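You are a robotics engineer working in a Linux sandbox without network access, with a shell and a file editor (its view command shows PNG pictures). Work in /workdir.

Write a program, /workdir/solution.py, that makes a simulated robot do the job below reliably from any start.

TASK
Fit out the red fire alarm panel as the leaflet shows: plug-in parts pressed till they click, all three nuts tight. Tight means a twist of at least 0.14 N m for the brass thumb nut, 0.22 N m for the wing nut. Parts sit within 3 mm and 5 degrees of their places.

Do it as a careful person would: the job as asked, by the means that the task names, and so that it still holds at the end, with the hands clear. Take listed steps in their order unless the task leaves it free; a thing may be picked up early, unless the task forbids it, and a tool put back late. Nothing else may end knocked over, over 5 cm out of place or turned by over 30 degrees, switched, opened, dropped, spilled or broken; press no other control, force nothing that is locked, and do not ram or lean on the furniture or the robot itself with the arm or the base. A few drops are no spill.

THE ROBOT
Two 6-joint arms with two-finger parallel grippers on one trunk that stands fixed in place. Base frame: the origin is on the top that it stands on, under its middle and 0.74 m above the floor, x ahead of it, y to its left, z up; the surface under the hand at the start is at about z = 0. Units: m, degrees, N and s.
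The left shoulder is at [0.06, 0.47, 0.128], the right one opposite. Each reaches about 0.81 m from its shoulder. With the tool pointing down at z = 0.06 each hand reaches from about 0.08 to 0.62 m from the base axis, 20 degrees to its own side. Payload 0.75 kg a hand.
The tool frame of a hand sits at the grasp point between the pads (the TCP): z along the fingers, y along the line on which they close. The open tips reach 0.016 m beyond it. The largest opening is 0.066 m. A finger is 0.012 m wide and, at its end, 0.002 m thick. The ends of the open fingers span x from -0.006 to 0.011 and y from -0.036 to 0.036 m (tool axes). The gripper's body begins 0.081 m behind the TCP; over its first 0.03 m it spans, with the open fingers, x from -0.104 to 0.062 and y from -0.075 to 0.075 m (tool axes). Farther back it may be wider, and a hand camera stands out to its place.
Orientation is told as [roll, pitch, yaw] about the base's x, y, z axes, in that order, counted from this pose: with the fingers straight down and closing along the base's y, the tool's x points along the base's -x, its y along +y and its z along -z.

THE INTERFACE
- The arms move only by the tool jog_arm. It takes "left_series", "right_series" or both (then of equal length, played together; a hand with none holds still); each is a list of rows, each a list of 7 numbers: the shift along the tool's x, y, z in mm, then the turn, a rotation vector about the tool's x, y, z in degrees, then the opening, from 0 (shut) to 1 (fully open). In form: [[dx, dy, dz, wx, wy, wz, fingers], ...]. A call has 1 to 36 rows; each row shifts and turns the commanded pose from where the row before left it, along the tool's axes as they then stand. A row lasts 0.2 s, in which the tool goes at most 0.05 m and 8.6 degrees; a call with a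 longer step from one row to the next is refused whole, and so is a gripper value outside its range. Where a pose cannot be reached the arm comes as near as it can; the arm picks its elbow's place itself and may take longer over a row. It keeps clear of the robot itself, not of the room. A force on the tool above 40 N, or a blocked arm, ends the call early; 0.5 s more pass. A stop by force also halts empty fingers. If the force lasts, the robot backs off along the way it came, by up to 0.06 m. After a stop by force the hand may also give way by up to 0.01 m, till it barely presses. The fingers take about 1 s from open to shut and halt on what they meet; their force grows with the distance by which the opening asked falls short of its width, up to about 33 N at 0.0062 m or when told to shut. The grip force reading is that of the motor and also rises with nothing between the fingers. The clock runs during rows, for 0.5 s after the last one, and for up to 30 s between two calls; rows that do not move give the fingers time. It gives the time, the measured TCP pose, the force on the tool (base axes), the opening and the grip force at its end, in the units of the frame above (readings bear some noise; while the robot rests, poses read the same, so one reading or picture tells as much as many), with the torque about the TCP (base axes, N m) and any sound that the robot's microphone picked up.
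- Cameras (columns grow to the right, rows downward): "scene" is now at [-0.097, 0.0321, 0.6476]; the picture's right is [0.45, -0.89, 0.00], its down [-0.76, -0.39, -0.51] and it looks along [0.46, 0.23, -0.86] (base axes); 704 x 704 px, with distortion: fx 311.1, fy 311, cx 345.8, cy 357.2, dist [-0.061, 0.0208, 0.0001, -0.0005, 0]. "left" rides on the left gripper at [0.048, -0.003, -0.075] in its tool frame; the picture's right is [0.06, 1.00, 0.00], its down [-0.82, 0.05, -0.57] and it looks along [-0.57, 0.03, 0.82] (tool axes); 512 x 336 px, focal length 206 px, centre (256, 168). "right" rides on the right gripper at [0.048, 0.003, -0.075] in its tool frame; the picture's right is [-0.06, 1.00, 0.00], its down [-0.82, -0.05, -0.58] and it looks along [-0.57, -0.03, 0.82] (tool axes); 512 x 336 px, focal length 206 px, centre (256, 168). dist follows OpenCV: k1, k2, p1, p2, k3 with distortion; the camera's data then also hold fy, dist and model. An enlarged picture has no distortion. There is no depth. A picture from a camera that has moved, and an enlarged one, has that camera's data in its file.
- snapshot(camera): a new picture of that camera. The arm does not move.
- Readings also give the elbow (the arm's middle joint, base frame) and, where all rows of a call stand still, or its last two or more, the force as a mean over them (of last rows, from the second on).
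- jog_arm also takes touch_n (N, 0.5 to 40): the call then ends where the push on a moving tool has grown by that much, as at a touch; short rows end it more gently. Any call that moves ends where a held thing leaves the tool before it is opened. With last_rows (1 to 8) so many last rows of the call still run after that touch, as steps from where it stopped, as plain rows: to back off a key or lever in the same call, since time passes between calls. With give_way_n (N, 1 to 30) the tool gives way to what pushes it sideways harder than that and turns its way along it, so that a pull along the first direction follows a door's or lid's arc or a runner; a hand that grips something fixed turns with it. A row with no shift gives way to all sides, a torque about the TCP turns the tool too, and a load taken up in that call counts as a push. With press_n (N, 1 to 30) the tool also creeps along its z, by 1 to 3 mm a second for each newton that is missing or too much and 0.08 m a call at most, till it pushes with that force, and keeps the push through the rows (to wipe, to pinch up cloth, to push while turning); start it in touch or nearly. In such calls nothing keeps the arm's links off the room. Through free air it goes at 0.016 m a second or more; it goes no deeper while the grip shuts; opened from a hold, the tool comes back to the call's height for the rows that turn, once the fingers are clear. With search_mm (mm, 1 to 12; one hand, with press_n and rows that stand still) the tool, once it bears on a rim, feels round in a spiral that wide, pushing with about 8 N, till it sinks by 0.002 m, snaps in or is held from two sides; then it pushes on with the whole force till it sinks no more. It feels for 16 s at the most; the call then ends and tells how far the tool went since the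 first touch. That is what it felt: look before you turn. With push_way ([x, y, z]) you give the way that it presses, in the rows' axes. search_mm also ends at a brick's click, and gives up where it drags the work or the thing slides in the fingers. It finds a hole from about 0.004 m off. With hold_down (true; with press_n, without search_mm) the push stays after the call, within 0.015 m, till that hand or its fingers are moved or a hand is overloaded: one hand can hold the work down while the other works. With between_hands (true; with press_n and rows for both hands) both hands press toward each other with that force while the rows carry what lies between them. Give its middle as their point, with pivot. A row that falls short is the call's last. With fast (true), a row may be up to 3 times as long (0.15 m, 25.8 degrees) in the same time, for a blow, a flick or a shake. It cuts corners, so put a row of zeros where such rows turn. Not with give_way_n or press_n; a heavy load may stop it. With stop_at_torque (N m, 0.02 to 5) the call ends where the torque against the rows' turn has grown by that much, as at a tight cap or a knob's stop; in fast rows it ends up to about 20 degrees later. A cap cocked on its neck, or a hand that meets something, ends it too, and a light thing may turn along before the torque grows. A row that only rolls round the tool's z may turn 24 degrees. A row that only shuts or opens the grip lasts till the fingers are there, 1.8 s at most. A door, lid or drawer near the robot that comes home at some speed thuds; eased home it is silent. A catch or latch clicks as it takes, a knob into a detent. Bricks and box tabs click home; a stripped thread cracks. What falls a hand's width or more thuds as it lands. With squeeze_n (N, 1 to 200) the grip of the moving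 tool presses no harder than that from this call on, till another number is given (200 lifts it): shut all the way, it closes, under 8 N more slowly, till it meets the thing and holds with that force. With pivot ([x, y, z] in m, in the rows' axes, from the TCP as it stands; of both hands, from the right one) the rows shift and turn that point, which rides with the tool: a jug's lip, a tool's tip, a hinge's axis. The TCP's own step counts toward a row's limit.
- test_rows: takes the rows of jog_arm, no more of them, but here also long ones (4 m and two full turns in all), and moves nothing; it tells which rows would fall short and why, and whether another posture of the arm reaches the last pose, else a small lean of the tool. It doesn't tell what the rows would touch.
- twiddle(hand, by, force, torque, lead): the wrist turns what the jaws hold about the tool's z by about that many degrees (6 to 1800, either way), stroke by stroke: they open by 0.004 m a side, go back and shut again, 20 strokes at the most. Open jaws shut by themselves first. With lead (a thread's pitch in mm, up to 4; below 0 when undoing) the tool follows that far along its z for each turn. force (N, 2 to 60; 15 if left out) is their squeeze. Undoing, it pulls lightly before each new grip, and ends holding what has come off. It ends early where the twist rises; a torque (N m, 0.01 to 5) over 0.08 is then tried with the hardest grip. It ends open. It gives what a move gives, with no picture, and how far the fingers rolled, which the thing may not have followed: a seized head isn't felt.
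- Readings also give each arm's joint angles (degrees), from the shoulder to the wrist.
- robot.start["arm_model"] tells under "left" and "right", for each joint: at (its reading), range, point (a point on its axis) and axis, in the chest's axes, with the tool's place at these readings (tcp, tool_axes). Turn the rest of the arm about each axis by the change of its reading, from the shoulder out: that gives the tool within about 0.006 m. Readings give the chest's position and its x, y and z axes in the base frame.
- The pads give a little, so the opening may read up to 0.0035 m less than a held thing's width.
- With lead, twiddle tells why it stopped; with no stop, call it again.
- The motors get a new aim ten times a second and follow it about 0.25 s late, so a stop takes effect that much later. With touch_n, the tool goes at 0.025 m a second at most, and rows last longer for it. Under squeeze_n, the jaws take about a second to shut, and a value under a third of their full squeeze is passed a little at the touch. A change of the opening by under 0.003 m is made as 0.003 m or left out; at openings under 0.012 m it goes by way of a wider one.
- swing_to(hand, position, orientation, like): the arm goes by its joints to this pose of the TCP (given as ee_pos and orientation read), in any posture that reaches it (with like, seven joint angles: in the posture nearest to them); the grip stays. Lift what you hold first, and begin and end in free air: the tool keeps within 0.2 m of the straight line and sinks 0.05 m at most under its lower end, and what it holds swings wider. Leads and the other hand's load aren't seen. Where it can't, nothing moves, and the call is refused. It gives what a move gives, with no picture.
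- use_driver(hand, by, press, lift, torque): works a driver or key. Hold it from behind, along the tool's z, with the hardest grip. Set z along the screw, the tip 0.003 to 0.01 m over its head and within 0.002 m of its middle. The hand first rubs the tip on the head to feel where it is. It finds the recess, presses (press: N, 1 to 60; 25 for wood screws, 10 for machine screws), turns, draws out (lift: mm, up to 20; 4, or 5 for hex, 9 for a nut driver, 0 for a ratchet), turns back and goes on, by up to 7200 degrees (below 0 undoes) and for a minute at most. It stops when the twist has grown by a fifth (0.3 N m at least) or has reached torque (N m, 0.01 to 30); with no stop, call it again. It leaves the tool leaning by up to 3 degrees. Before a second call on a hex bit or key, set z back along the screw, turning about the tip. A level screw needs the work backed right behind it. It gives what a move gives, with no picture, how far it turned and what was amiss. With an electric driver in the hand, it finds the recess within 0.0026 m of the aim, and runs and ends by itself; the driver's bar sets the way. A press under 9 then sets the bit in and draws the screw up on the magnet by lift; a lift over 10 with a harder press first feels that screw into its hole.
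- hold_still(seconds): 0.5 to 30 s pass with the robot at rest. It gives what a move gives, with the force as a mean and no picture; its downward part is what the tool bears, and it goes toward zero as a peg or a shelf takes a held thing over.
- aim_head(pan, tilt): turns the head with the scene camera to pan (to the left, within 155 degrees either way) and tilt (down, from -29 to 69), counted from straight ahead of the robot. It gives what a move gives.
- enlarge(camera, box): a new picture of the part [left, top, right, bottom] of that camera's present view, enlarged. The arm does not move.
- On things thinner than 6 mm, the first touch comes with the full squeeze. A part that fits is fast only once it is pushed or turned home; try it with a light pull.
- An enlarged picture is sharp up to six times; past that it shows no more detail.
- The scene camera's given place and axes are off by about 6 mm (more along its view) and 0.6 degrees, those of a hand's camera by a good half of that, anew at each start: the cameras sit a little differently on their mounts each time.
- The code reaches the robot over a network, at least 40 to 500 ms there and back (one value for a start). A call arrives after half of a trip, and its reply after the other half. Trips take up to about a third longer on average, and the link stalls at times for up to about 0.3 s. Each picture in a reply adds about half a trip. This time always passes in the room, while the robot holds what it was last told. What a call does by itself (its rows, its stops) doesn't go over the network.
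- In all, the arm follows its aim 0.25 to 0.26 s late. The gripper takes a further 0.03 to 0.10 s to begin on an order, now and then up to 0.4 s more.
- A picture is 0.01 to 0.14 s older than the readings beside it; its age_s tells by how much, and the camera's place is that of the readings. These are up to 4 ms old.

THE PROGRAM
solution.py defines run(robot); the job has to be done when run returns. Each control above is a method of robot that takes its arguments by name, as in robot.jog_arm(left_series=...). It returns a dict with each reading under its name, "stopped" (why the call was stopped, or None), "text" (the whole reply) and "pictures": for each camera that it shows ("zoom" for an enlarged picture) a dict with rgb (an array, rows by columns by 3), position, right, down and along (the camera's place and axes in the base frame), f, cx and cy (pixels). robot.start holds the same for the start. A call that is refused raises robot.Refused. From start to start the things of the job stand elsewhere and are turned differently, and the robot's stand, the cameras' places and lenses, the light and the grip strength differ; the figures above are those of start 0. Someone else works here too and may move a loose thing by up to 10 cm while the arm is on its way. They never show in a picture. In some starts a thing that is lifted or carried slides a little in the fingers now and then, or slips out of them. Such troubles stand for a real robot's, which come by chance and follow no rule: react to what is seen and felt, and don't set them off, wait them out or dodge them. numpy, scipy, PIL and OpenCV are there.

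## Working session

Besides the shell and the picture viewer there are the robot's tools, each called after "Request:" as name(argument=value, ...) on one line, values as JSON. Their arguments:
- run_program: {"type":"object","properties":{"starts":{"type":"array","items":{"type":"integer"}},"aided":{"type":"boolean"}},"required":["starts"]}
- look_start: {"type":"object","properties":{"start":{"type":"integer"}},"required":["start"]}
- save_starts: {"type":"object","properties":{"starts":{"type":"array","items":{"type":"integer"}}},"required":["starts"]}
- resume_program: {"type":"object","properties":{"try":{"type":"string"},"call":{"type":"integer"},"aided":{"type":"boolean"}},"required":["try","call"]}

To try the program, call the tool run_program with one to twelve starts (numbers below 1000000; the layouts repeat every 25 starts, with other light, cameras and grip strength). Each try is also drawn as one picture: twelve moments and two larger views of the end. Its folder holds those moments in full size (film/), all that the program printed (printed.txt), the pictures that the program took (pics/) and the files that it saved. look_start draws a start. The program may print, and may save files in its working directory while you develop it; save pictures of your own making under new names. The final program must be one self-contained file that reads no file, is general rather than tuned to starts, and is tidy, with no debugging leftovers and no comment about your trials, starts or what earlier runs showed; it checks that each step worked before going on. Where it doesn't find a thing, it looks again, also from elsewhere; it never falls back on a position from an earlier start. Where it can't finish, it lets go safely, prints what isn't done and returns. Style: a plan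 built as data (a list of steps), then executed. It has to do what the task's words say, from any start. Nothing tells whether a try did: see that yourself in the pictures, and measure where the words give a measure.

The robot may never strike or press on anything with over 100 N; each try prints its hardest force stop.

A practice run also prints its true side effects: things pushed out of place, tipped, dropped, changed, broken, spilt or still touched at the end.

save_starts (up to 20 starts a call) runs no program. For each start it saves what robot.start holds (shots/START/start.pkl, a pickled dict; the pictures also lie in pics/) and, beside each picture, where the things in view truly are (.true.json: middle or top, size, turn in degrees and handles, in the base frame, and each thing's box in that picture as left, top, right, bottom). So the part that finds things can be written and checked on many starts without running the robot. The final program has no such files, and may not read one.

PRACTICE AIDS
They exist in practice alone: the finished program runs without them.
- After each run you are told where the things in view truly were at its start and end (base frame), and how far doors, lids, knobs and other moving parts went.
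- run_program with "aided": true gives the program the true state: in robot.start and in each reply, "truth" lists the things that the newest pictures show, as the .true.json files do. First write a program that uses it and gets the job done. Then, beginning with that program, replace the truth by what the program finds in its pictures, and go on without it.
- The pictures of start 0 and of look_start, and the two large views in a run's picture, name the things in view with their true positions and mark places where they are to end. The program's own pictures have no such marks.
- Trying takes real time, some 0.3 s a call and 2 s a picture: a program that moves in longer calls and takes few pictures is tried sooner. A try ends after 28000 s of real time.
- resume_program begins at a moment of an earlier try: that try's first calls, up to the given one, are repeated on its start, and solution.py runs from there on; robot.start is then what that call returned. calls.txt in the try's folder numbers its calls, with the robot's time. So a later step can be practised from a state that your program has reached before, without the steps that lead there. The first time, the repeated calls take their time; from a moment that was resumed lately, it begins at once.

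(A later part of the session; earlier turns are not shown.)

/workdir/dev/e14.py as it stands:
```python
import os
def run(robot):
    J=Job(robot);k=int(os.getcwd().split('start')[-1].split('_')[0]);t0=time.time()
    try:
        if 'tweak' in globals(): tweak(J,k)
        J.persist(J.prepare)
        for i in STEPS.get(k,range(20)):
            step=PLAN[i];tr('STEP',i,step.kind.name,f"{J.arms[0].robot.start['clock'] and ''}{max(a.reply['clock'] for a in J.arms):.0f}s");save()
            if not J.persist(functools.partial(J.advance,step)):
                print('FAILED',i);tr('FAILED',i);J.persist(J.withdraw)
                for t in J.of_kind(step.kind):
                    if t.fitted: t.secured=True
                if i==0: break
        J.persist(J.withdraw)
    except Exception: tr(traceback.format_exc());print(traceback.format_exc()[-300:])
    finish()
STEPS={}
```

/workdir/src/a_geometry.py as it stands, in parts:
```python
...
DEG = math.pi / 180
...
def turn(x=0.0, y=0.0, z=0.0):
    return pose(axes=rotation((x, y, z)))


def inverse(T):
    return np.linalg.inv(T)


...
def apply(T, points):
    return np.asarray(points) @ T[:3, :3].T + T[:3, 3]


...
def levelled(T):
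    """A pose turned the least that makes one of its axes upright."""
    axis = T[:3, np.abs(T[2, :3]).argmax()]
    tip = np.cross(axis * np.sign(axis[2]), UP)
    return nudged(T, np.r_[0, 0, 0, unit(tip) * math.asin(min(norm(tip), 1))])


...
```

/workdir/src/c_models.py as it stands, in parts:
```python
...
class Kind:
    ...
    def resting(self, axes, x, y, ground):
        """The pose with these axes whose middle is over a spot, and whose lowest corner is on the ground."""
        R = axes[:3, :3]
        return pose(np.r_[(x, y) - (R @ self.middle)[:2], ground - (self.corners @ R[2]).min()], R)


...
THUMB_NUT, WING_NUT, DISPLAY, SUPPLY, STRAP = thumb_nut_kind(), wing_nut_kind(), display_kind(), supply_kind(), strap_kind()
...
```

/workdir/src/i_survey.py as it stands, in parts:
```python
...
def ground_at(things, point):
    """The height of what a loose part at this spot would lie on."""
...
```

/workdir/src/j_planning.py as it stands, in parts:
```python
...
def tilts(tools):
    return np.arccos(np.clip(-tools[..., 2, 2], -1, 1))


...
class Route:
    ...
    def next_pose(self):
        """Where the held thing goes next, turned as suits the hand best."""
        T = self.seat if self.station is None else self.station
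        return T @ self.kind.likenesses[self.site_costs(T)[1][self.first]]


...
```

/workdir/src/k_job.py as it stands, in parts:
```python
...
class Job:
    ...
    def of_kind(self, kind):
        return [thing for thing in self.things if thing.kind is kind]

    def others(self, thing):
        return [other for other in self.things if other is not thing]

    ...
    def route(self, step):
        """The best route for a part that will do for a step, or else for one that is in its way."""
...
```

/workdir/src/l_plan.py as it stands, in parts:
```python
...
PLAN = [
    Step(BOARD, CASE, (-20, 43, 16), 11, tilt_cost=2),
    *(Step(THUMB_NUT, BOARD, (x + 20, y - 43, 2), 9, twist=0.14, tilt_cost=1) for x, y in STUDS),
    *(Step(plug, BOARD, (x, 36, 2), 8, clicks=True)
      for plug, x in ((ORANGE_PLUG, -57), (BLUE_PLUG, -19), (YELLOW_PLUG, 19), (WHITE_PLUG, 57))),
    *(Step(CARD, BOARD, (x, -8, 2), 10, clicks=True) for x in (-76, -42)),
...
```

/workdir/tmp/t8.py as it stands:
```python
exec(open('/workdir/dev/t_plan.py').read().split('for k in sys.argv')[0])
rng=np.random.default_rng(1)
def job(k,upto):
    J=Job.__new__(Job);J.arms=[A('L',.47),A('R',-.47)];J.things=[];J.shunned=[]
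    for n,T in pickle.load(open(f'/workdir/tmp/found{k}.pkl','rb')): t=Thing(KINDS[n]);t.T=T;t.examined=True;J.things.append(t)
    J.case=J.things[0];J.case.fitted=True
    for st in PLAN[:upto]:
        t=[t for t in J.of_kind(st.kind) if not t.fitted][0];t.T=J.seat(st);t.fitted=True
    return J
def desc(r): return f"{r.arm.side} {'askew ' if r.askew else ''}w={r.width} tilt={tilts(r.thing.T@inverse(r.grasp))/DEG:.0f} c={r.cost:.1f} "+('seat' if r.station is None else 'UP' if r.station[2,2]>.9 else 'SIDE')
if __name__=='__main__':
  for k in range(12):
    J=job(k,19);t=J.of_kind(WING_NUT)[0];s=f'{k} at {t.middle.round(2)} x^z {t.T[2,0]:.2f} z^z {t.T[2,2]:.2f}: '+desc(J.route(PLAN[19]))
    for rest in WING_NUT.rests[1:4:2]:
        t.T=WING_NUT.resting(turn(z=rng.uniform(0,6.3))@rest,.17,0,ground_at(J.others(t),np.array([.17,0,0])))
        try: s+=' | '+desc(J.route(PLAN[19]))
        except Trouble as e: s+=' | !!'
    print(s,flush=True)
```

```bash
cd /workdir && sed -n 266,332p src/k_job.py; cat src/f_arm.py
```

```text
        base = self.of_kind(step.base)[0]
        fit = fit_of(base, base.kind.shape)
        if fit.score < 0.42:
            fit = max(fit, fit_of(base, base.kind.shape, 0.012), key=lambda f: f.score - 0.08 * (f is not fit))
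        if fit.score < 0.25:
            self.case.examined, self.stale = False, True
            raise Trouble("the panel is not where it was")
        self.move_panel(fit.T @ inverse(base.T))
        if (base is self.case or step.twist) and (fit := fit_of(self.case, CASE.close)).score > 0.42:
            self.move_panel(fit.T @ inverse(self.case.T))

    def sight_seated(self, arm, thing, step):
        """Fits a part in its seat, for its height and the way it points; one that is not there counts as loose again."""
        kind, view = thing.kind, arm.look(thing.middle, norm(thing.kind.size) / 2 + 0.028)
        self.sight_panel([view], step)
        others, seat = self.around(thing), self.seat(step)
        tips, spreads = (0.5 if step.twist else 2) * DEG, (7, 3.5, 1.8, 1)
        stiffness = doubt((0.6 * MM, 0.6 * MM, 2 * MM), (tips, tips, 8 * DEG))
        guess = pose((*seat[:2, 3], thing.T[2, 3]), upright(thing.T))
        fit = refine([view], thing.shape, guess, stiffness, others, spreads)
        if fit.score < 0.5:
            poses = [shift(z=z * MM) @ guess @ turn(z=a * DEG) for z in (0, 5) for a in range(0, 360 // kind.turns if step.twist else 1, 15)]
            fits = [refine([view], thing.shape, T, stiffness, others, spreads) for _, T in search(view, thing.shape, poses, 4 * MM, others)]
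            fit = max([fit, *fits], key=lambda f: f.score - 0.05 * (f is not fit))
        if fit.score < 0.3 or not self.sits(fit.T, step):
            thing.T, thing.fitted, thing.examined = fit.T, False, False
            raise Trouble(f"the {kind.name} is not in its seat")
        thing.T = upright(fit.T)

    # Handling ----------------------------------------------------------------

    def pick(self, thing, route):
        """Takes a thing up, unless it turns out to lie otherwise than planned."""
        arm, planned = route.arm, thing.T

        def goal(rise=0.0):
            return raised(thing.T @ inverse(route.grasp), rise)

        def has_changed():
            change = difference(thing.T @ pose(thing.kind.middle), planned @ pose(thing.kind.middle))
            turned = change[3:] * (1, 1, thing.kind.turns < 3 or lean(planned) > 0.5)
            return not thing.examined or norm(change[:3]) > 6 * MM or norm(turned) > 7 * DEG

        self.travel(arm, goal(HOVER), opening_for(route.width) * MM)
        views = [self.sight(arm, thing)]
        if has_changed():
            return
        tips = apply(goal(), [(x * MM, y * arm.jaws / 2, TIP) for x in (-1, 10) for y in (-1, 1)])[:, 2].min()
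        bottom, top = np.percentile(apply(thing.T, thing.kind.corners)[:, 2] - tips, (0, 100))
        above = min(top + 3 * MM, HOVER - 5 * MM)
        arm.slide(goal(above + 3 * MM))
        self.sight(arm, thing, views)
        if has_changed():
            return
        self.shunned.append((arm, goal()))
        self.reach_round(arm, thing, goal(), above)
        if bottom > -1.6 * MM and thing.kind in (CARD, WING_NUT):
            arm.touch_down(2 * MM)
            arm.relax()
        self.close_on(arm, thing, route.width, 30 if route.askew else 5)
        miss = difference(inverse(arm.tool) @ thing.T, route.grasp) * (1, route.askew, 1, 0, 1, 0)
        thing.holder, thing.gripped, thing.grasp, thing.failures = arm, route.grasp, nudged(route.grasp, miss), 0
        thing.askew, thing.width = route.askew, round(arm.opening / MM) + 2 if route.askew else route.width
        arm.slide(shift(z=HOVER) @ arm.tool, stride=0.015, learn=False)
        self.look_at_held(arm, thing)
        self.shunned.pop()

# ---------------------------------------------------------------------------
# The arms: soft joints with friction, whose readings are corrected by a calibration.
# ---------------------------------------------------------------------------

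FULL_OPENING = 0.066
FRICTION = np.array([0.13, 0.49, 0.36, 0.14, 0.2, 0.15]) * DEG    # a moving joint trails its aim by this,
FRICTION_BY_SAG = np.array([0, 0.455, 0, 0, 0, 0])                # by this share of its sag
GIVE = np.array([0.4, 0.42, 0.27, 0.7, 0.8, 3.5]) * DEG           # and by this for each N m of load
LEAST_TURN = np.array([0.02, 0.04, 0.03, 0.05, 0.05, 0.12]) * DEG
COST_OF_TURNING_BACK = np.array([0.3, 8, 1.5, 0.5, 0.5, 0.1])
ROW_LIMITS = np.array([0.0495, 8.5 * DEG])
MOST_ROWS = 36
HARDEST_PUSH = 37.0


class Trouble(Exception):
    """A step that did not work out."""


def zoom_box(pixel, half_height, width, height):
    """The part of a picture round a pixel, of the picture's own shape."""
    half = np.array([width / height, 1]) * np.clip(half_height, height / 12, height / 2)
    middle = np.clip(pixel, half, np.array([width, height]) - half)
    return [float(v) for v in (*(middle - half), *(middle + half))]


class Arm:
    ERRORS = np.r_[[5 * MM] * 3, [0.4 * DEG] * 2, [1 * DEG] * 3, [3 * DEG] * 3, [3.5 * MM] * 3, [0.35 * DEG] * 3]

    def __init__(self, robot, side):
        start = robot.start
        self.robot, self.side = robot, side
        self.given_shoulder = pose(np.add(start["chest position"], start["arm_model"][side]["point"][1]))
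        self.lens = start["pictures"][side]
        self.bias, self.strain, self.pressure, self.clicked = np.zeros(6), 0.0, 0.0, False
        self.take(start)
        self.given_mount = inverse(self.read) @ camera_pose(self.lens)
        self.set_errors(np.zeros(len(self.ERRORS)))
        self.aim, self.aim_known, self.jaws = self.read, False, self.opening

    def set_errors(self, errors):
        """Shift and lean of the shoulder, zeros of the joints, shift and turn of the camera's mount."""
        self.errors = errors
        self.shoulder = nudged(self.given_shoulder, np.r_[errors[:5], 0])
        self.zeros = errors[5:11]
        self.mount = nudged(self.given_mount, errors[11:])

    def camera(self, reading):
        return tool_pose(self.shoulder, reading + self.zeros) @ self.mount

    def error_rates(self, reading, point):
        """The step that each error gives to a thing at this point which is fixed to the camera."""
        q = reading + self.zeros
        tool = tool_pose(self.shoulder, q)
        joints = joint_rates(self.shoulder, q)
        joints[:3] += np.cross(joints[3:].T, point - tool[:3, 3]).T
        mount = lever(point - (tool @ self.mount)[:3, 3]) @ np.kron(np.eye(2), tool[:3, :3])
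        return np.c_[lever(point - self.shoulder[:3, 3])[:, :5], joints, mount]

    @property
    def joints(self):
        return self.reading + self.zeros

    @property
    def twist(self):
        """The torque with which the wrist turns the tool about its own z."""
        return -float(self.torque @ self.read[:3, 2])

    @property
    def tool(self):
        return tool_pose(self.shoulder, self.joints)

    def take(self, reply):
        axes = Rotation.from_euler("xyz", reply[self.side + "_orientation"], degrees=True).as_matrix() @ TOOL_DOWN
        self.set_read(pose(reply[self.side + "_ee_pos"], axes))
        self.opening = reply[self.side + "_opening"]
        self.force = np.array(reply.get(self.side + "_mean force", reply[self.side + "_force"]))
        self.torque = np.array(reply[self.side + "_ft_torque"])
        self.reply, self.lens_to_read = self.listen(reply), None

    def listen(self, reply):
        """Notes a part's snapping home, and its popping out again."""
        for sound in re.findall("snap|click|pop", " ".join(str(value) for key, value in reply.items() if "hear" in key)):
            self.clicked = sound != "pop"
        return reply

    def set_read(self, T):
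        self.read, self.reading = T, joint_angles(self.given_shoulder, T)

    @staticmethod
    def sag(q):
        """How far above a joint its aim lies when friction plays no part."""
        upper_arm, forearm, hand = np.sin([q[1] + 0.2, q[1] + q[2], q[1] + q[2] + q[4]])
        return np.array([0, -0.51 - 1.08 * upper_arm - 0.19 * forearm - 0.14 * hand, -0.41 * forearm, 0, 0, 0]) * DEG

    def friction(self, q):
        return FRICTION + FRICTION_BY_SAG * np.abs(self.sag(q))

    def slack(self):
        return joint_angles(self.given_shoulder, self.aim) - self.reading - self.sag(self.reading) - self.bias - self.strain

    def lose_aim(self):
        """After a call that has moved the commanded pose by itself."""
        self.aim, self.aim_known, self.strain, self.pressure = self.read, False, 0.0, 0.0

    def swing(self, q):
        """Goes to joints that are near by, after which the commanded pose is known exactly."""
        aim = tool_pose(self.given_shoulder, q - self.zeros + self.sag(q))
        angles = Rotation.from_matrix(aim[:3, :3] @ TOOL_DOWN).as_euler("xyz", degrees=True)
        like = np.insert(q * ((-1, 1, 1, -1, 1, -1) if self.side == "left" else 1) / DEG, 2, 0)
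        try:
            self.take(self.robot.swing_to(hand=self.side, position=aim[:3, 3].tolist(), orientation=angles.tolist(),
                                          like=like.tolist()))
        except self.robot.Refused:
            return
        self.aim, self.aim_known, self.bias, self.strain, self.pressure = aim, True, np.zeros(6), 0.0, 0.0
        if self.reply["stopped"]:
            self.lose_aim()

    def send(self, rows, **options):
        self.take(self.robot.jog_arm(**{self.side + "_series": rows}, **options))
        if self.reply["stopped"] or any("out of reach" in key for key in self.reply):
            self.lose_aim()
            return False
        return True

    def row(self, step=(0,) * 6):
        return [*map(float, step), float(np.clip(self.jaws / FULL_OPENING, 0, 1))]

    def holds(self, width, leeway=5):
        return max(width - leeway, 1.5) < self.opening / MM < width + 3

    def grip(self, jaws, **options):
        self.jaws = jaws
        self.send([self.row()] * 2, **options)

    def follow(self, path, push=None, learn=True, rest=1, loose=False, **options):
        """Takes the joints through a list of angles, one to a row, making up for friction and sag.

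        push lists a force for each row which the tool is to exert there; loose leaves no pull on the joints.
        Tells whether all rows ran."""
        if not self.aim_known:
            self.swing(self.joints)
        start, slack = self.reading, self.slack()
        here, aim, rows, travel = start, self.aim, [], np.zeros(6)
        for i, q in enumerate(path):
            step = q - self.zeros - here
            step = step * (np.abs(step) > LEAST_TURN)
            here, travel = here + step, np.where(step * travel < 0, 0, travel) + step
            slack = np.where(step != 0, np.sign(step) * self.friction(here), slack) * (not loose)
            strain = 0 if push is None else GIVE * (joint_rates(self.shoulder, q)[:3].T @ push[i])
            change = difference(tool_pose(self.given_shoulder, here + self.sag(here) + self.bias + slack + strain), aim)
            count = max(1, math.ceil(max(np.linalg.norm(change.reshape(2, 3), axis=1) / ROW_LIMITS)))
            for _ in range(count):
                local = (change.reshape(2, 3) @ aim[:3, :3]) / count
                rows.append(self.row([*local[0] / MM, *local[1] / DEG]))
                aim = aim @ pose(local[0], rotation(local[1]))
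        rows += [self.row()] * rest
        if not all(self.send(rows[i:i + MOST_ROWS], **options) for i in range(0, len(rows), MOST_ROWS)):
            return False
        self.aim, self.strain, self.pressure = aim, strain, 0.0 if push is None else -push[-1][2]
        if learn and push is None:
            slid = (np.abs(travel) > 0.7 * DEG) | ((self.reading - start) * np.sign(travel) > 0.1 * DEG)
            found, friction = self.slack(), self.friction(here)
            excess = np.where(slid, found - slack, found - np.clip(found, -friction, friction))
            self.bias = np.clip(self.bias + (0.6 if norm(change[:3]) < 6 * MM else 0.3) * excess, -DEG, DEG)
        return True

    def relax(self):
        """Takes the strain off the joints, so that the tool stays where it is when it lets go."""
        self.follow([self.joints], learn=False, loose=True)

    def roll(self, angle, stride=23 * DEG, **options):
        """Turns the last joint alone; tells whether it went all the way."""
        count = min(math.ceil(abs(angle) / stride), MOST_ROWS)
        done = self.send([self.row((0, 0, 0, 0, 0, angle / count / DEG))] * count, **options)
        self.aim = self.aim @ turn(z=angle * done)
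        return done

    def steer(self, goal, point=None):
        """The joints for a small move; those with much friction turn back only where the others can't do it."""
        tool, slack = self.tool, self.slack()
        frame = lever(np.zeros(3) if point is None else point - tool[:3, 3])
        frame = frame / np.array([0.2 * MM, 0.2 * MM, 0.7 * MM, 0.35 * DEG, 0.35 * DEG, 0.25 * DEG])[:, None]
        rates, miss = frame @ joint_rates(self.shoulder, self.joints), frame @ difference(goal, tool)
        choices = []
        for free in itertools.product((1,), (0, 1), (0, 1), (0, 1), (0, 1), (1,)):
            step = np.linalg.lstsq(rates * free, miss, rcond=1e-6)[0] * free
            choices.append((norm(rates @ step - miss) ** 2 + COST_OF_TURNING_BACK @ (step * slack < 0), step))
        return self.joints + min(choices, key=lambda c: c[0])[1]

    def is_at(self, goal, within, point=None):
        """Whether the tool, or a point that rides with it, is so near sideways; in height and turn it may be farther."""
        miss = lever(np.zeros(3) if point is None else point - self.tool[:3, 3]) @ difference(goal, self.tool)
        return norm(miss[:2]) < within and abs(miss[2]) < 2 * within and norm(miss[3:]) < within * 1.6 * DEG / MM

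    def go(self, path, **options):
        if not self.follow(path, **options):
            raise Trouble(f"the {self.side} arm was stopped: {self.reply['stopped']}")

    def settle(self, goal, within, point=None, tries=5, learn=True):
        for _ in range(tries):
            if self.is_at(goal, within, point):
                return True
            self.go([self.steer(goal, point)], rest=0, learn=learn)
        return self.is_at(goal, within, point)

    def lower(self, goal, hold, within, point=lambda: None, stride=2.5 * MM):
        """Sinks to a pose by steps that correct the miss sideways; waits at the height hold till that is small."""
        waits = stalls = 0
        while (left := self.tool[2, 3] - goal[2, 3]) > 0.7 * MM and stalls < 3:
            lined_up = waits > 5 or left < hold - 1.5 * MM or self.is_at(raised(goal, left), within, point())
            height = max(left - stride, 0 if lined_up else min(hold, left))
            self.go([self.steer(raised(goal, height), point())], rest=0, learn=height > hold - 0.5 * MM)
            waits += height > left - 0.7 * MM
            stalls += height <= left - 0.7 * MM < self.tool[2, 3] - goal[2, 3] - 0.4 * MM

    def line(self, goal, start=None, stride=0.025):
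        """The joints along a straight move of the tool that slows at its end."""
        start = self.tool if start is None else start
        step = difference(goal, start)
        length, left = max(norm(step[:3]), norm(step[3:]) * 0.2, 1e-6), [0.0]
        while left[-1] + min(stride, 2.5 * MM + 1.5 * left[-1]) < length:
            left.append(left[-1] + min(stride, 2.5 * MM + 1.5 * left[-1]))
        path = joint_angles(self.shoulder, np.array([nudged(start, step * (1 - d / length)) for d in left[::-1]]))
        if np.isnan(path).any():
            raise Trouble(f"out of the {self.side} arm's reach")
        return list(path)

    def slide(self, goal, stride=0.025, learn=True):
        self.go(self.line(goal, stride=stride), learn=learn)

    def press(self, force, depth=0.0):
        """Bears down with a force, and with that of an aim so much lower; gives how far the tool sank."""
        start = self.tool
        forces = np.linspace(self.pressure, force, 2 + int(abs(force - self.pressure) / 6))[1:]
        self.go([joint_angles(self.shoulder, shift(z=-depth) @ start)] * len(forces), push=-np.outer(forces, UP), rest=2)
        return start[2, 3] - self.tool[2, 3]

    def touch_down(self, most):
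        """Sinks till the tool meets something, by so much at the most."""
        while most > 0 and not self.clicked:
            sunk = self.press(2, 2.5 * MM)
            most = most - sunk if sunk > 0.6 * MM else 0

    def press_home(self):
        """Bears down ever harder till there is a click, the arm is near its limit or the tool slips on."""
        floor = self.tool[2, 3] - 5 * MM
        while not self.clicked and max(norm(self.force) + 1, self.pressure) < HARDEST_PUSH and self.tool[2, 3] > floor:
            self.press(self.pressure + np.clip(0.7 * (HARDEST_PUSH - norm(self.force)), 1, 5), MM)

    def feel_round(self):
        """Feels in a spiral for the hole that the held thing has missed."""
        self.send([self.row()] * 2, press_n=8, search_mm=3, push_way=(-self.read[2, :3]).tolist())
        self.swing(self.joints)

    def sweep(self, goal, start=None):
        """The joints along a move in which they all turn evenly."""
        start = self.joints if start is None else start
        probes = [tool_pose(self.shoulder, start + t * (goal - start)) for t in np.linspace(0, 1, 7)]
        steps = np.array([difference(a, b) for a, b in zip(probes[1:], probes)]).reshape(-1, 2, 3)
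        count = max(1, math.ceil(6 * (np.linalg.norm(steps, axis=2) / ROW_LIMITS).max() / 0.93))
        return [start + (goal - start) * (i + 1) / count for i in range(count)]

    def look(self, point=None, radius=None, screens=()):
        """A picture from the hand's camera: the whole view, or so far round a point."""
        if point is None:
            picture = self.listen(self.robot.snapshot(camera=self.side))["pictures"][self.side]
        else:
            wide = View(self.lens, self.camera(self.reading))
            box = zoom_box(wide.pixels(point), wide.f * radius / wide.depth(point), wide.width, wide.height)
            picture = self.listen(self.robot.enlarge(camera=self.side, box=box))["pictures"]["zoom"]
        lens = camera_pose(picture)
        if self.lens_to_read is None:
            self.lens_to_read = inverse(lens) @ self.read
        self.set_read(lens @ self.lens_to_read)
        fingers = finger_screen(round(self.opening / MM))
        view = View(picture, self.camera(self.reading), [(fingers, self.tool), *screens])
        view.reading = self.reading
        return view
```

```bash
cd /workdir && cat src/c_models.py
```

```text
# ---------------------------------------------------------------------------
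# The things of the job. A part's origin is the middle of its underside as it sits in the panel.
# ---------------------------------------------------------------------------

RED, PINK, BLACK, SLATE = (150, 40, 38), (170, 85, 85), (24, 22, 24), (62, 62, 65)
WHITE, GREY, STEEL, BRASS = (215, 215, 215), (128, 132, 136), (110, 105, 105), (150, 115, 30)
ORANGE, BLUE, YELLOW, GREEN = (205, 100, 30), (50, 100, 190), (200, 160, 30), (45, 115, 65)
UNLINED = dict(rims=(False, False), sides=False)
TOP_RIM = dict(rims=(False, True), sides=False)

STUDS = ((-114, 79), (74, 7))
PINS = ((-114, 3), (74, 71))
TALL_STUD = (-32, -62)

UPRIGHT, ON_FRONT, ON_SIDE, ON_HEAD = np.eye(4), turn(x=90 * DEG), turn(y=90 * DEG), turn(x=180 * DEG)


def spans(rows):
    """Middles and half sizes of boxes given as (x from, x to, y from, y to, z from, z to) in millimetres."""
    ends = np.array(rows, float).reshape(-1, 3, 2) * MM
    return np.c_[ends.mean(2), np.abs(ends[..., 1] - ends[..., 0]) / 2]


def span(x, y, length, width, low, high):
    return x - length / 2, x + length / 2, y - width / 2, y + width / 2, low, high


class Kind:
    """What all things of one sort share.

    tint: brightness, red less green and green less blue, against the bench's, and how much the first may vary.
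    hull: the boxes that it fills. turns: how many times it looks alike in a full turn about its z.
    rests: the ways it may lie, the usual one first. grips: (axis, width, spots) by which it may be held.
    marks: solids that tell the faces of a plain block apart. close: its solids for close views, if they differ."""

    def __init__(self, name, solids, tint, hull=None, turns=1, rests=(UPRIGHT,), grips=(), marks=(), close=(), spacing=1.5):
        self.name, self.tint, self.turns, self.rests, self.grips = name, np.array(tint), turns, rests, grips
        self.shape, self.marked = Shape(solids, spacing), bool(marks)
        self.close = Shape([*(close or solids), *marks], spacing) if marks or close else self.shape
        self.middle, self.size = self.shape.middle, self.shape.size
        self.hull = np.r_[self.middle, self.size / 2][None] if hull is None else spans(hull)
        self.likenesses = np.array([turn(z=2 * math.pi * i / turns) for i in range(turns)])
        self.corners = np.vstack([solid.corners for solid in solids])

    def resting(self, axes, x, y, ground):
        """The pose with these axes whose middle is over a spot, and whose lowest corner is on the ground."""
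        R = axes[:3, :3]
        return pose(np.r_[(x, y) - (R @ self.middle)[:2], ground - (self.corners @ R[2]).min()], R)


def finger_solids(opening, margin=0.0):
    solids = []
    for side in (-1, 1):
        def section(z, back, front, thick):
            inner = opening / 2 + 0.1 + (16 - z) * 0.095
            corners = ((back - margin, -margin), (front + margin, -margin),
                       (front + margin, thick + margin), (back - margin, thick + margin))
            return [(x, side * (inner + y), z) for x, y in corners]
        tip, knee = section(16 + margin, -1, 9.1, 1.7), section(-34, -18.3, 19, 18.85)
        solids.append(Solid(tip, knee, BLACK, rims=(True, False), sides=(0, 2)))
        if margin:
            solids += [Solid(knee, section(-48, -22, 31, 22), BLACK),
                       Solid(section(-48, -22, 31, 22), section(-62, -24, 31, 22), BLACK)]
    return solids


@functools.lru_cache(maxsize=None)
def finger_screen(opening):
    return Shape(finger_solids(opening, 1.0), 50)


def case_kind():
    rim, faint_rim = (collar(0, 0, 300, 220, 1, 29.8, 3, RED, bevel=1.2, sides=sides) for sides in ((1, 2), False))
    solids = box(0, 0, 296, 216, 0, 6, PINK, **UNLINED)
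    hull = [span(0, 0, 300, 220, 0, 6), span(*TALL_STUD, 6, 6, 6, 84), span(113, -60, 27, 39.5, 6, 42),
            *(span(x, 0, 3, 220, 0, 30) for x in (-148.5, 148.5)), *(span(0, y, 300, 3, 0, 30) for y in (-108.5, 108.5)),
            span(-32, -62, 213, 32, 6, 16), span(118, 52, 46, 88, 6, 16)]
    for x, y in itertools.product((-55, 15), (13, 73)):
        solids += rod(x, y, 8.2, 6, 16.2, (STEEL, WHITE), corners=16, **TOP_RIM)
    for places, top, tip, taper in ((STUDS, 27.1, 3.3, 1), (PINS, 24.3, 2.4, 4)):
        for x, y in places:
            solids += rod(x, y, 11.2, 6, 16.2, ((90, 25, 10), BRASS), corners=6, start=30 * DEG, **TOP_RIM)
            solids += rod(x, y, 4.8, 16.2, top - taper, STEEL, corners=12, rims=(False, False))
            solids += rod(x, y, 4.8, top - taper, top, (STEEL, WHITE), tip=tip, corners=12, **TOP_RIM)
            hull.append(span(x, y, 5, 5, 6, top))
    solids += rod(*TALL_STUD, 5.4, 6, 70, RED, corners=16, **UNLINED)
    solids += rod(*TALL_STUD, 6, 70, 83, STEEL, corners=16, rims=(False, False))
    solids += rod(*TALL_STUD, 6, 83, 84, (STEEL, WHITE), tip=4.2, corners=12, **TOP_RIM)
    for x in (-87, 23):
        solids += collar(x, -62, 102.9, 31.9, 6, 16, 2.8, (BLACK, SLATE))
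    solids += collar(118, 52, 46.1, 88.1, 6, 15.9, 3.5, ((140, 65, 62), (170, 170, 170)), lead=1.7, sides=(1, 2))
    solids += box(113, -60, 27.2, 39.5, 6, 36.1, (BLACK, SLATE)) + collar(113, -60, 26.4, 38.8, 36.1, 42.1, 2, (BLACK, SLATE))
    return Kind("case", rim + solids, (-0.35, 0.81, 0.04, 0.3), hull, close=faint_rim + solids, spacing=2.5)


def board_kind():
    solids = box(0, 0, 210, 99.8, 0, 2, ((40, 100, 55), (70, 125, 85)), sides=False)
    hull = [span(0, 0, 210, 100, 0, 2), span(0, 0, 30, 20, 2, 28), span(60, -32, 27, 27, 2, 7)]
    for x, y in STUDS + PINS:
        solids += rod(x + 20, y - 43, 6.4, 1.9, 2.02, (50, 50, 50), corners=12, **TOP_RIM)
    sockets = [(x, 36, 28.8, 17.8, 10, 2.15, colour, 0.9) for x, colour in zip((-57, -19, 19, 57), (ORANGE, BLUE, YELLOW, WHITE))]
    sockets += [(x, -8, 9.8, 49.8, 12, 2.7, WHITE, 1.45) for x in (-76, -42)]
    sockets += [(x, 2, 19.65, 24.65, 8, 2.1, ((45, 45, 47), (95, 95, 98)), 1) for x in (42, 74)]
    sockets += [(x, -36, 28.6, 14.6, 9, 2, (BLACK, SLATE), 1) for x in (-12, 24)]
    for x, y, length, width, top, wall, colour, lead in sockets:
        solids += collar(x, y, length, width, 2, top, wall, colour, lead)
        hull.append(span(x, y, length, width, 2, top))
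    solids += ring(60, -32, 27, 2, 7.2, 2.2, WHITE, 1)
    for i in range(-3, 4):
        solids += box(i * 28 / 6, 0, 2, 20, 2, 28, ((15, 15, 15), (50, 50, 52)))
    solids += box(0, 0, 29.8, 19.8, 2, 5, (15, 15, 15), **UNLINED)
    return Kind("circuit board", solids, (-0.5, -0.42, 0.27, 0.4), hull, spacing=2.0,
                grips=((0, 30, ((0, 0, 14),)), (1, 20, ((0, 0, 14),))))


def mat_kind():
    solids, hull = box(0, 0, 216, 268, 0, 6, (75, 78, 82), 1), [span(0, 0, 216, 268, 0, 6)]
    pockets = [(x, -99, 28.4, 17, 11) for x in (-78, -26, 26, 78)] + [(x, -41, 28.4, 14, 11) for x in (26, 78)]
    for x, y, length, width, top in pockets + [(x, 75, 8.6, 49.7, 15.7) for x in (-78, -26)]:
        solids += collar(x, y, length, width, 6, top, 1.5, (BLACK, SLATE))
        hull.append(span(x, y, length, width, 6, top))
    return Kind("mat", solids, (-0.44, -0.03, -0.05, 0.12), hull, spacing=4.0)


def rest_kind():
    sizes = ((0, 0, 220, 80, 0, 4), (-65, 0, 10, 79.6, 4, 14), (65, 0, 10, 79.6, 4, 14))
    return Kind("board rest", [box(*size, SLATE)[0] for size in sizes], (-0.55, -0.03, -0.04, 0.15),
                [span(*size) for size in sizes], 2, spacing=3.0)


def stand_hull(x, y, width):
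    """Steps that cover a leaflet stand whose lower edge is at x, y; it leans back towards +y."""
    return [(x - width / 2, x + width / 2, y + 0.51 * low - 2, y + 200, low, high)
            for low, high in itertools.pairwise((*range(0, 120, 8), *range(120, 271, 15)))]


def leaflet_kind():
    def strip(x, width, **edges):
        return Solid(oblong(x, 1.5, width, 3, 1), oblong(x, 55.5, width, 3, 101), (190, 190, 185), **edges)

    solids = [strip(0, 340, **UNLINED), strip(-190, 40, rims=(True, False), sides=(0,)), strip(190, 40, rims=(True, False), sides=(1,))]
    return Kind("leaflet", solids, (0.25, 0.06, 0.08, 0.2), stand_hull(0, 0, 430), spacing=3.0)


def neighbour_kind():
    """The job next door, known by its green block: with it go a bin, a smoke alarm, a tray and a leaflet stand."""
    solids = box(0, 0, 98, 55, 0, 12, (160, 185, 135)) + box(0, 0, 60, 22, 11, 12.1, WHITE, **TOP_RIM)
    hull = [span(0, 0, 100, 58, 0, 13), span(12, -107, 66, 96, 0, 33), span(170, -59, 140, 140, 0, 62),
            span(95, -59, 30, 30, 0, 10), span(335, -77, 110, 110, 0, 25), *stand_hull(171, 112, 440)]
    return Kind("neighbour", solids, (0.25, -0.06, 0.24, 0.15), hull, spacing=3.0)


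def plug_kind(name, colour, tint):
    keyed = box(0, 0, 24, 13, 3, 21, colour, 0.8) + box(0, 1.22, 24, 10.55, 0, 4, colour, 0.5, rims=(True, False))
    marks = []
    for x in (-7.5, 0, 7.5):
        marks += rod(x, 0, 4.6, 20, 21.05, (150, 150, 150), corners=12, **TOP_RIM) + box(x, -6.05, 4.8, 1, 11.5, 17.2, (45, 40, 42))
    return Kind(name + " plug", box(0, 0, 24, 13, 0, 21, colour, 1), tint, rests=(ON_FRONT, UPRIGHT, ON_SIDE), marks=marks, close=keyed,
                grips=((0, 24, ((0, 0, 6), (0, 0, 10.5), (0, 0, 14))), (1, 13, ((0, 0, 7), (0, 0, 14))), (2, 21, ((0, 0, 10.5),))))


def thumb_nut_kind():
    solids = rod(0, 0, 19.9, 3.9, 14, BRASS) + rod(0, 0, 12, 0, 3.9, BRASS, corners=16)
    solids += rod(0, 0, 5.7, 13, 14.02, (40, 30, 10), corners=12, **TOP_RIM)
    solids += rod(0, 0, 7.6, -0.02, 1, (90, 65, 20), corners=12, rims=(True, False), sides=False)
    return Kind("thumb nut", solids, (-0.2, 0.21, 0.74, 0.6), turns=24, rests=(UPRIGHT, ON_FRONT, ON_HEAD),
                grips=((0, 20, ((0, 0, 9),)), (2, 14, ((0, 0, 7),))))


def wing_nut_kind():
    solids = rod(0, 0, 15, 0, 8.1, STEEL, corners=20) + rod(0, 0, 6.7, -0.02, 8.12, (40, 40, 40), corners=12, sides=False)
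    wing = ((5, 1), (9.7, 1), (17.85, 8.9), (17.1, 16.3), (15.4, 18.2), (8.9, 17.1), (5, 8.3))
    solids += [Solid(*([(side * x, y, z) for x, z in wing] for y in (-1.6, 1.6)), STEEL, 0.5) for side in (-1, 1)]
    hull = [span(0, 0, 15, 15, 0, 8), span(-12.8, 0, 9.6, 3, 3, 18), span(12.8, 0, 9.6, 3, 3, 18)]
    rests = (ON_FRONT, *(turn(y=a * DEG) @ ON_FRONT for a in (-17, 17)), turn(x=119 * DEG), UPRIGHT)
    return Kind("wing nut", solids, (-0.15, -0.03, -0.01, 0.5), hull, 2, rests, spacing=1.0,
                grips=((0, 35.5, ((0, 0, 12),)), (1, 15, ((0, 0, 5),))))


def display_kind():
    solids = box(0, 0, 48.2, 64, 8, 22, WHITE, 0.6) + box(0, 0, 43.3, 59.2, 21, 22.1, (45, 45, 47), **TOP_RIM)
    solids += box(0, 19.1, 37.1, 14.6, 21, 22.2, (130, 180, 125), **TOP_RIM) + box(0, -32, 40, 0.4, 12, 20, GREEN)
    for y, colour in ((2.4, (200, 55, 50)), (-8.9, YELLOW), (-20.2, (50, 170, 85))):
        solids += rod(-14.1, y, 7.4, 21, 22.2, colour, corners=10, **TOP_RIM)
    solids += box(0, 0, 22, 34, 0, 8, BLACK, **UNLINED)
    return Kind("display", solids, (-0.2, 0, 0.02, 0.7), [span(0, 0, 48, 64, 8, 22), span(0, 0, 22, 34, 0, 8)], spacing=2.0,
                grips=((0, 48, ((0, 0, 14), (0, -18, 14), (0, 18, 14))),))


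def supply_kind():
    solids = box(0, 0, 37.8, 79.8, 0, 46.2, (130, 132, 132), 0.5)
    for i in range(-4, 5):
        solids += box(0, 7.5 * i, 26, 2.8, 45, 46.3, (50, 50, 50), **TOP_RIM)
    return Kind("power supply", solids, (-0.1, -0.03, 0, 0.5), turns=2, rests=(UPRIGHT, ON_SIDE), spacing=2.5,
                grips=((0, 38, ((0, 0, 29), (0, -20, 29), (0, 20, 29))),))


def strap_kind():
    solids = box(0, 0, 140, 32.6, 9, 12, YELLOW, 0.4) + rod(0, 0, 7.4, 11, 12.05, (40, 35, 15), corners=12, **TOP_RIM)
    solids += box(0, -14.8, 140, 3, 0, 9, YELLOW, 0.4) + box(0, 14.8, 140, 3, 0, 9, YELLOW, 0.4)
    return Kind("strap", solids, (-0.04, 0.17, 0.94, 0.3), turns=2, spacing=2.0,
                grips=((1, 33, tuple((x, 0, 6) for x in (-55, -28, 0, 28, 55))),))


CASE, BOARD, MAT, REST, LEAFLET, NEIGHBOUR = case_kind(), board_kind(), mat_kind(), rest_kind(), leaflet_kind(), neighbour_kind()
THUMB_NUT, WING_NUT, DISPLAY, SUPPLY, STRAP = thumb_nut_kind(), wing_nut_kind(), display_kind(), supply_kind(), strap_kind()
ORANGE_PLUG = plug_kind("orange", ORANGE, (-0.12, 0.58, 0.64, 0.3))
BLUE_PLUG = plug_kind("blue", BLUE, (-0.17, -0.38, -0.5, 0.3))
YELLOW_PLUG = plug_kind("yellow", YELLOW, (0.07, 0.18, 0.97, 0.25))
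WHITE_PLUG = plug_kind("white", WHITE, (0.48, 0.03, 0.03, 0.15))
CARD = Kind("card", box(0, 0, 4.3, 44, 0, 40, (35, 70, 135), 0.7) + box(0, 0, 6, 18, 19, 33, BLACK)
            + box(0, 0, 4.4, 38, 0.7, 7.6, (150, 120, 40)),
            (-0.6, -0.33, -0.42, 0.5), [span(0, 0, 4.2, 44, 0, 40)], 2, (UPRIGHT, ON_SIDE),
            ((0, 4, ((0, 0, 26), *((0, y, z) for y in (-15, 15) for z in (12, 31)))), (1, 44, ((0, 0, 18), (0, 0, 30)))))
RELAY = Kind("relay", box(0, 0, 15.3, 20, 0, 24, GREY, 0.8), (0.1, -0.03, -0.04, 0.18), None, 2, (ON_SIDE, ON_FRONT, UPRIGHT),
             ((1, 20, ((0, 0, 6), (0, 0, 12), (0, 0, 16))), (0, 15, ((0, 0, 7), (0, 0, 15))), (2, 24, ((0, 0, 12),))),
             box(0, 0, 8.1, 12.2, 23, 24.05, (200, 195, 180), **TOP_RIM))
FUSE = Kind("fuse", box(0, 0, 24, 10, 0, 20, (190, 45, 40), 0.8), (-0.27, 0.97, 0.05, 0.35), None, 2, (ON_FRONT, UPRIGHT, ON_SIDE),
            ((0, 24, ((0, 0, 6), (0, 0, 10), (0, 0, 13.5))), (1, 10, ((0, 0, 7), (0, 0, 13.5))), (2, 20, ((0, 0, 10),))),
            box(0, 0, 16.4, 3.8, 19, 20.05, (170, 170, 170), **TOP_RIM))
BUZZER = Kind("buzzer", rod(0, 0, 22, 0, 16, (BLACK, SLATE), bevel=0.8) + rod(0, 0, 4.3, 15, 16.05, WHITE, corners=16, **TOP_RIM),
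              (-0.67, 0, -0.03, 0.2), None, 24, (UPRIGHT, ON_FRONT), ((0, 22, ((0, 0, 10.5),)), (2, 16, ((0, 0, 8),))),
              rod(0, 0, 4.3, 15, 16.05, WHITE, corners=12, **TOP_RIM), rod(0, 0, 22, 0, 16, (BLACK, SLATE), bevel=0.8))
BATTERY = Kind("battery", box(0, 0, 96, 25, 0, 62, (45, 45, 50), 0.6), (-0.9, -0.03, -0.04, 0.3), None, 2, (UPRIGHT, ON_FRONT),
               ((1, 25, ((0, 0, 42), (-20, 0, 42), (20, 0, 42))),), spacing=3.0)
```

```bash
cd /workdir && sed -i "s/'UP' if r.station\[2,2\]>.9 else 'SIDE'/'UP' if r.station[2,2]>.95 else 'LEAN' if r.station[2,2]>.5 else 'SIDE'/" tmp/t8.py && time python3 tmp/t8.py
```

```text
0 at [ 0.6  -0.    0.01] x^z 0.08 z^z 0.01: R askew w=34.0 tilt=41 c=29.1 SIDE | L w=35.5 tilt=32 c=8.1 LEAN | R w=35.5 tilt=1 c=11.7 SIDE
1 at [ 0.35 -0.19  0.01] x^z 0.01 z^z -0.00: R w=35.5 tilt=30 c=3.6 seat | R w=35.5 tilt=0 c=10.5 SIDE | L w=35.5 tilt=1 c=12.7 SIDE
2 at [ 0.16 -0.29  0.01] x^z 0.01 z^z 0.01: R w=35.5 tilt=30 c=8.5 SIDE | L askew w=34.0 tilt=20 c=24.1 SIDE | R askew w=38.0 tilt=14 c=17.0 SIDE
3 at [0.21 0.01 0.01] x^z 0.01 z^z -0.37: R w=35.5 tilt=7 c=11.3 SIDE | L w=35.5 tilt=0 c=10.8 SIDE | R w=35.5 tilt=1 c=12.0 SIDE
4 at [ 0.51 -0.42  0.01] x^z 0.04 z^z -0.03: R w=35.5 tilt=32 c=4.8 seat | L w=35.5 tilt=32 c=8.3 LEAN | R w=35.5 tilt=48 c=10.0 LEAN
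5 at [ 0.35 -0.43  0.01] x^z -0.02 z^z -0.05: R askew w=38.0 tilt=16 c=14.4 SIDE | L w=35.5 tilt=0 c=10.2 SIDE | R w=35.5 tilt=1 c=12.3 SIDE
6 at [ 0.31 -0.42  0.01] x^z 0.36 z^z 0.05: R w=35.5 tilt=34 c=3.3 seat | L w=35.5 tilt=0 c=10.3 SIDE | R w=35.5 tilt=1 c=12.3 SIDE
7 at [ 0.19 -0.21  0.01] x^z 0.00 z^z -0.02: L w=35.5 tilt=46 c=3.1 seat | L w=35.5 tilt=48 c=4.8 seat | L w=35.5 tilt=48 c=8.5 LEAN
8 at [0.44 0.07 0.01] x^z 0.04 z^z 0.02: L w=35.5 tilt=2 c=6.5 SIDE | R w=35.5 tilt=40 c=7.1 LEAN | R w=35.5 tilt=16 c=12.6 SIDE
9 at [ 0.23 -0.1   0.01] x^z 0.01 z^z -0.38: R w=35.5 tilt=8 c=12.1 SIDE | L w=35.5 tilt=40 c=6.2 seat | L w=35.5 tilt=48 c=7.8 LEAN
10 at [ 0.5  -0.13  0.01] x^z -0.03 z^z -0.04: R w=35.5 tilt=3 c=7.5 SIDE | L w=35.5 tilt=0 c=10.7 SIDE | L w=35.5 tilt=1 c=12.2 SIDE
11 at [ 0.5  -0.18  0.01] x^z 0.03 z^z -0.46: R w=35.5 tilt=3 c=13.4 SIDE | L w=35.5 tilt=40 c=6.9 seat | L w=35.5 tilt=1 c=12.3 SIDE
real	0m53.794s
user	0m53.575s
sys	0m0.157s
```

```bash
cd /workdir && time python3 dev/t_plan.py 0 1 2 3 4 5 6 7 8 9 10 11
```

```text
0: [135][329]wing nut: wing nut R askew=True w=34.0 tilt=41 c=29 2s; [329] 35s
1: [165][329]orange plug: orange plug R askew=False w=21 tilt=9 c=13 6s; white plug: white plug R askew=False w=21 tilt=1 c=12 3s; fuse: fuse R askew=False w=24 tilt=1 c=12 8s; fuse: fuse R askew=False w=24 tilt=1 c=12 4s; [329] 40s
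2: [329][329]orange plug: orange plug R askew=False w=21 tilt=28 c=13 5s; fuse: fuse L askew=False w=20 tilt=17 c=13 4s; [329] 48s
3: [329][329][329] 35s
4: [329][329]blue plug: blue plug R askew=False w=24 tilt=1 c=13 4s; white plug: white plug R askew=False w=24 tilt=14 c=14 4s; fuse: fuse R askew=False w=24 tilt=1 c=12 8s; [329] 37s
5: [329][329]orange plug: orange plug R askew=False w=24 tilt=1 c=12 5s; blue plug: blue plug R askew=False w=24 tilt=1 c=13 5s; white plug: white plug R askew=False w=24 tilt=14 c=13 4s; relay: relay R askew=False w=20 tilt=29 c=13 4s; fuse: fuse R askew=False w=24 tilt=31 c=14 3s; wing nut: wing nut R askew=True w=38.0 tilt=16 c=14 8s; [329] 66s
6: [329][329]blue plug: blue plug R askew=False w=24 tilt=17 c=13 5s; yellow plug: yellow plug R askew=False w=21 tilt=31 c=15 3s; white plug: white plug R askew=False w=21 tilt=16 c=12 3s; fuse: fuse R askew=False w=24 tilt=2 c=12 8s; fuse: fuse R askew=False w=24 tilt=1 c=13 4s; display: display R askew=True w=54.0 tilt=12 c=9 1s; [329] 39s
7: [329][329]fuse: fuse L askew=False w=20 tilt=16 c=12 1s; [329] 19s
8: [165][329]display: display R askew=True w=54.0 tilt=20 c=10 1s; [329] 26s
9: [329][329]relay: relay L askew=False w=24 tilt=30 c=14 2s; relay: relay R askew=True w=32.0 tilt=49 c=21 5s; fuse: fuse R askew=False w=24 tilt=46 c=14 1s; wing nut: wing nut R askew=False w=35.5 tilt=8 c=12 1s; [329] 26s
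10: [329][329]relay: relay R askew=False w=24 tilt=2 c=14 4s; fuse: fuse R askew=False w=24 tilt=47 c=13 9s; fuse: fuse R askew=False w=24 tilt=29 c=16 4s; [329] 36s
11: [165][329]orange plug: orange plug R askew=False w=21 tilt=15 c=12 5s; blue plug: blue plug R askew=False w=21 tilt=15 c=13 4s; yellow plug: yellow plug R askew=False w=24 tilt=2 c=13 4s; white plug: white plug R askew=False w=24 tilt=2 c=13 4s; fuse: fuse L askew=False w=20 tilt=1 c=12 4s; wing nut: wing nut R askew=False w=35.5 tilt=3 c=13 2s; [329] 49s
real	7m36.423s
user	7m24.664s
sys	0m1.311s
```

```bash
cd /workdir && cat > tmp/t9.py <<'EOF'
exec(open('/workdir/tmp/t8.py').read().split("if __name__")[0])
for k in map(int,sys.argv[1:]):
  for trial in range(2):
    J=job(k,19);t=J.of_kind(WING_NUT)[0];s=f'{k}: '
    for n in range(7):
        try:
            r=J.route(PLAN[19]);s+=f'[zz {t.T[2,2]:.1f} '+desc(r)
            t.holder,t.grasp,t.gripped,t.width,t.askew=r.arm,r.grasp,r.grasp,r.width,r.askew
            r=J.route(PLAN[19])
            if r.station is None: s+=f' ->seat tilt {tilts(r.next_pose()@inverse(t.grasp))/DEG:.0f}]';break
            T=r.next_pose();s+=f' ->{T[2,2]:.1f} at {T[:2,3].round(2)} tilt {tilts(T@inverse(t.grasp))/DEG:.0f}] '
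            t.holder=None;g=ground_at(J.others(t),T[:3,3]);m=apply(T,WING_NUT.middle)
            if T[2,2]>.5: t.T=WING_NUT.resting(levelled(T),*m[:2],g)
            else:
                yaw=math.atan2(T[1,2],T[0,2])+math.pi/2+rng.normal()*.1
                rest=WING_NUT.rests[rng.integers(4) if T[2,2]>-.2 else 3]
                t.T=WING_NUT.resting(turn(z=yaw)@rest,*m[:2],g)
        except Trouble as e: s+=f'!! {e}';break
    print(s,flush=True)
EOF
(python3 tmp/t9.py 0 2 3 5 & python3 tmp/t9.py 8 9 10 11; wait)
```

```text
8: [zz 0.0 L w=35.5 tilt=2 c=6.5 SIDE ->0.0 at [0.41 0.13] tilt 2] [zz -0.5 L w=35.5 tilt=48 c=8.9 LEAN ->0.9 at [0.42 0.14] tilt 45] [zz 1.0 L w=35.5 tilt=0 c=0.9 seat ->seat tilt 0]
0: [zz 0.0 R askew w=34.0 tilt=41 c=29.1 SIDE ->0.0 at [ 0.15 -0.  ] tilt 41] [zz -0.5 L w=35.5 tilt=48 c=9.8 LEAN ->0.9 at [0.28 0.  ] tilt 45] [zz 1.0 L w=35.5 tilt=15 c=0.9 seat ->seat tilt 15]
8: [zz 0.0 L w=35.5 tilt=2 c=6.5 SIDE ->0.0 at [0.41 0.13] tilt 2] [zz -0.5 L w=35.5 tilt=48 c=9.0 LEAN ->0.9 at [0.42 0.14] tilt 45] [zz 1.0 L w=35.5 tilt=0 c=0.9 seat ->seat tilt 0]
0: [zz 0.0 R askew w=34.0 tilt=41 c=29.1 SIDE ->0.0 at [ 0.15 -0.  ] tilt 41] [zz -0.5 L w=35.5 tilt=48 c=9.8 LEAN ->0.9 at [0.28 0.  ] tilt 45] [zz 1.0 L w=35.5 tilt=15 c=0.9 seat ->seat tilt 15]
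9: [zz -0.4 R w=35.5 tilt=8 c=12.1 SIDE ->-0.4 at [ 0.29 -0.  ] tilt 8] [zz -0.5 R w=35.5 tilt=48 c=7.9 LEAN ->0.9 at [0.28 0.  ] tilt 45] [zz 1.0 L w=35.5 tilt=15 c=0.8 seat ->seat tilt 15]
2: [zz 0.0 R w=35.5 tilt=30 c=8.5 SIDE ->0.0 at [ 0.26 -0.17] tilt 30] [zz 0.0 L w=35.5 tilt=45 c=3.9 seat ->seat tilt 45]
2: [zz 0.0 R w=35.5 tilt=30 c=8.5 SIDE ->0.0 at [ 0.26 -0.17] tilt 30] [zz 0.0 L w=35.5 tilt=48 c=5.6 seat ->seat tilt 42]
9: [zz -0.4 R w=35.5 tilt=8 c=12.1 SIDE ->-0.4 at [ 0.29 -0.  ] tilt 8] [zz -0.5 R w=35.5 tilt=48 c=7.7 LEAN ->0.9 at [0.28 0.  ] tilt 45] [zz 1.0 L w=35.5 tilt=15 c=0.8 seat ->seat tilt 15]
10: [zz -0.0 R w=35.5 tilt=3 c=7.5 SIDE ->-0.0 at [ 0.11 -0.03] tilt 3] [zz 0.0 R w=35.5 tilt=48 c=5.2 seat ->seat tilt 42]
3: [zz -0.4 R w=35.5 tilt=7 c=11.3 SIDE ->-0.4 at [ 0.11 -0.04] tilt 7] [zz -0.5 L w=35.5 tilt=48 c=9.5 LEAN ->0.9 at [0.16 0.16] tilt 45] [zz 1.0 L w=35.5 tilt=0 c=0.5 seat ->seat tilt 0]
10: [zz -0.0 R w=35.5 tilt=3 c=7.5 SIDE ->-0.0 at [ 0.11 -0.03] tilt 3] [zz -0.5 R w=35.5 tilt=48 c=8.6 LEAN ->0.9 at [ 0.14 -0.16] tilt 45] [zz 1.0 R w=35.5 tilt=15 c=0.7 seat ->seat tilt 15]
3: [zz -0.4 R w=35.5 tilt=7 c=11.3 SIDE ->-0.4 at [ 0.11 -0.04] tilt 7] [zz -0.5 L w=35.5 tilt=48 c=8.2 LEAN ->0.9 at [0.16 0.16] tilt 45] [zz 1.0 L w=35.5 tilt=0 c=0.5 seat ->seat tilt 0]
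11: [zz -0.5 R w=35.5 tilt=3 c=13.4 SIDE ->-0.5 at [ 0.13 -0.16] tilt 3] [zz -0.5 R w=35.5 tilt=48 c=9.1 LEAN ->0.9 at [ 0.14 -0.16] tilt 45] [zz 1.0 L w=35.5 tilt=30 c=1.4 seat ->seat tilt 30]
11: [zz -0.5 R w=35.5 tilt=3 c=13.4 SIDE ->-0.5 at [ 0.13 -0.16] tilt 3] [zz -0.5 R w=35.5 tilt=48 c=9.1 LEAN ->0.9 at [ 0.14 -0.16] tilt 45] [zz 1.0 L w=35.5 tilt=30 c=1.4 seat ->seat tilt 30]
5: [zz -0.1 R askew w=38.0 tilt=16 c=14.4 SIDE ->-0.1 at [ 0.15 -0.16] tilt 16] [zz 0.0 R w=35.5 tilt=45 c=4.3 seat ->seat tilt 45]
5: [zz -0.1 R askew w=38.0 tilt=16 c=14.4 SIDE ->-0.1 at [ 0.15 -0.16] tilt 16] [zz 0.0 R w=35.5 tilt=45 c=4.1 seat ->seat tilt 45]
```

```bash
cd /workdir && cat > dev/x18.py <<'EOF'

MOST_MISHAPS=6
STEPS={k:[16,17,18,19] for k in range(12)}
STEPS.update({1:[0,1,2,7,8],4:[0,2,4,6,14],7:[0,7,8,14,15]})
EOF
cat src/*.py dev/trace.py dev/e14.py dev/x18.py > solution.py && python3 -c "import ast;ast.parse(open('solution.py').read())"
```

```text
(no output)
```

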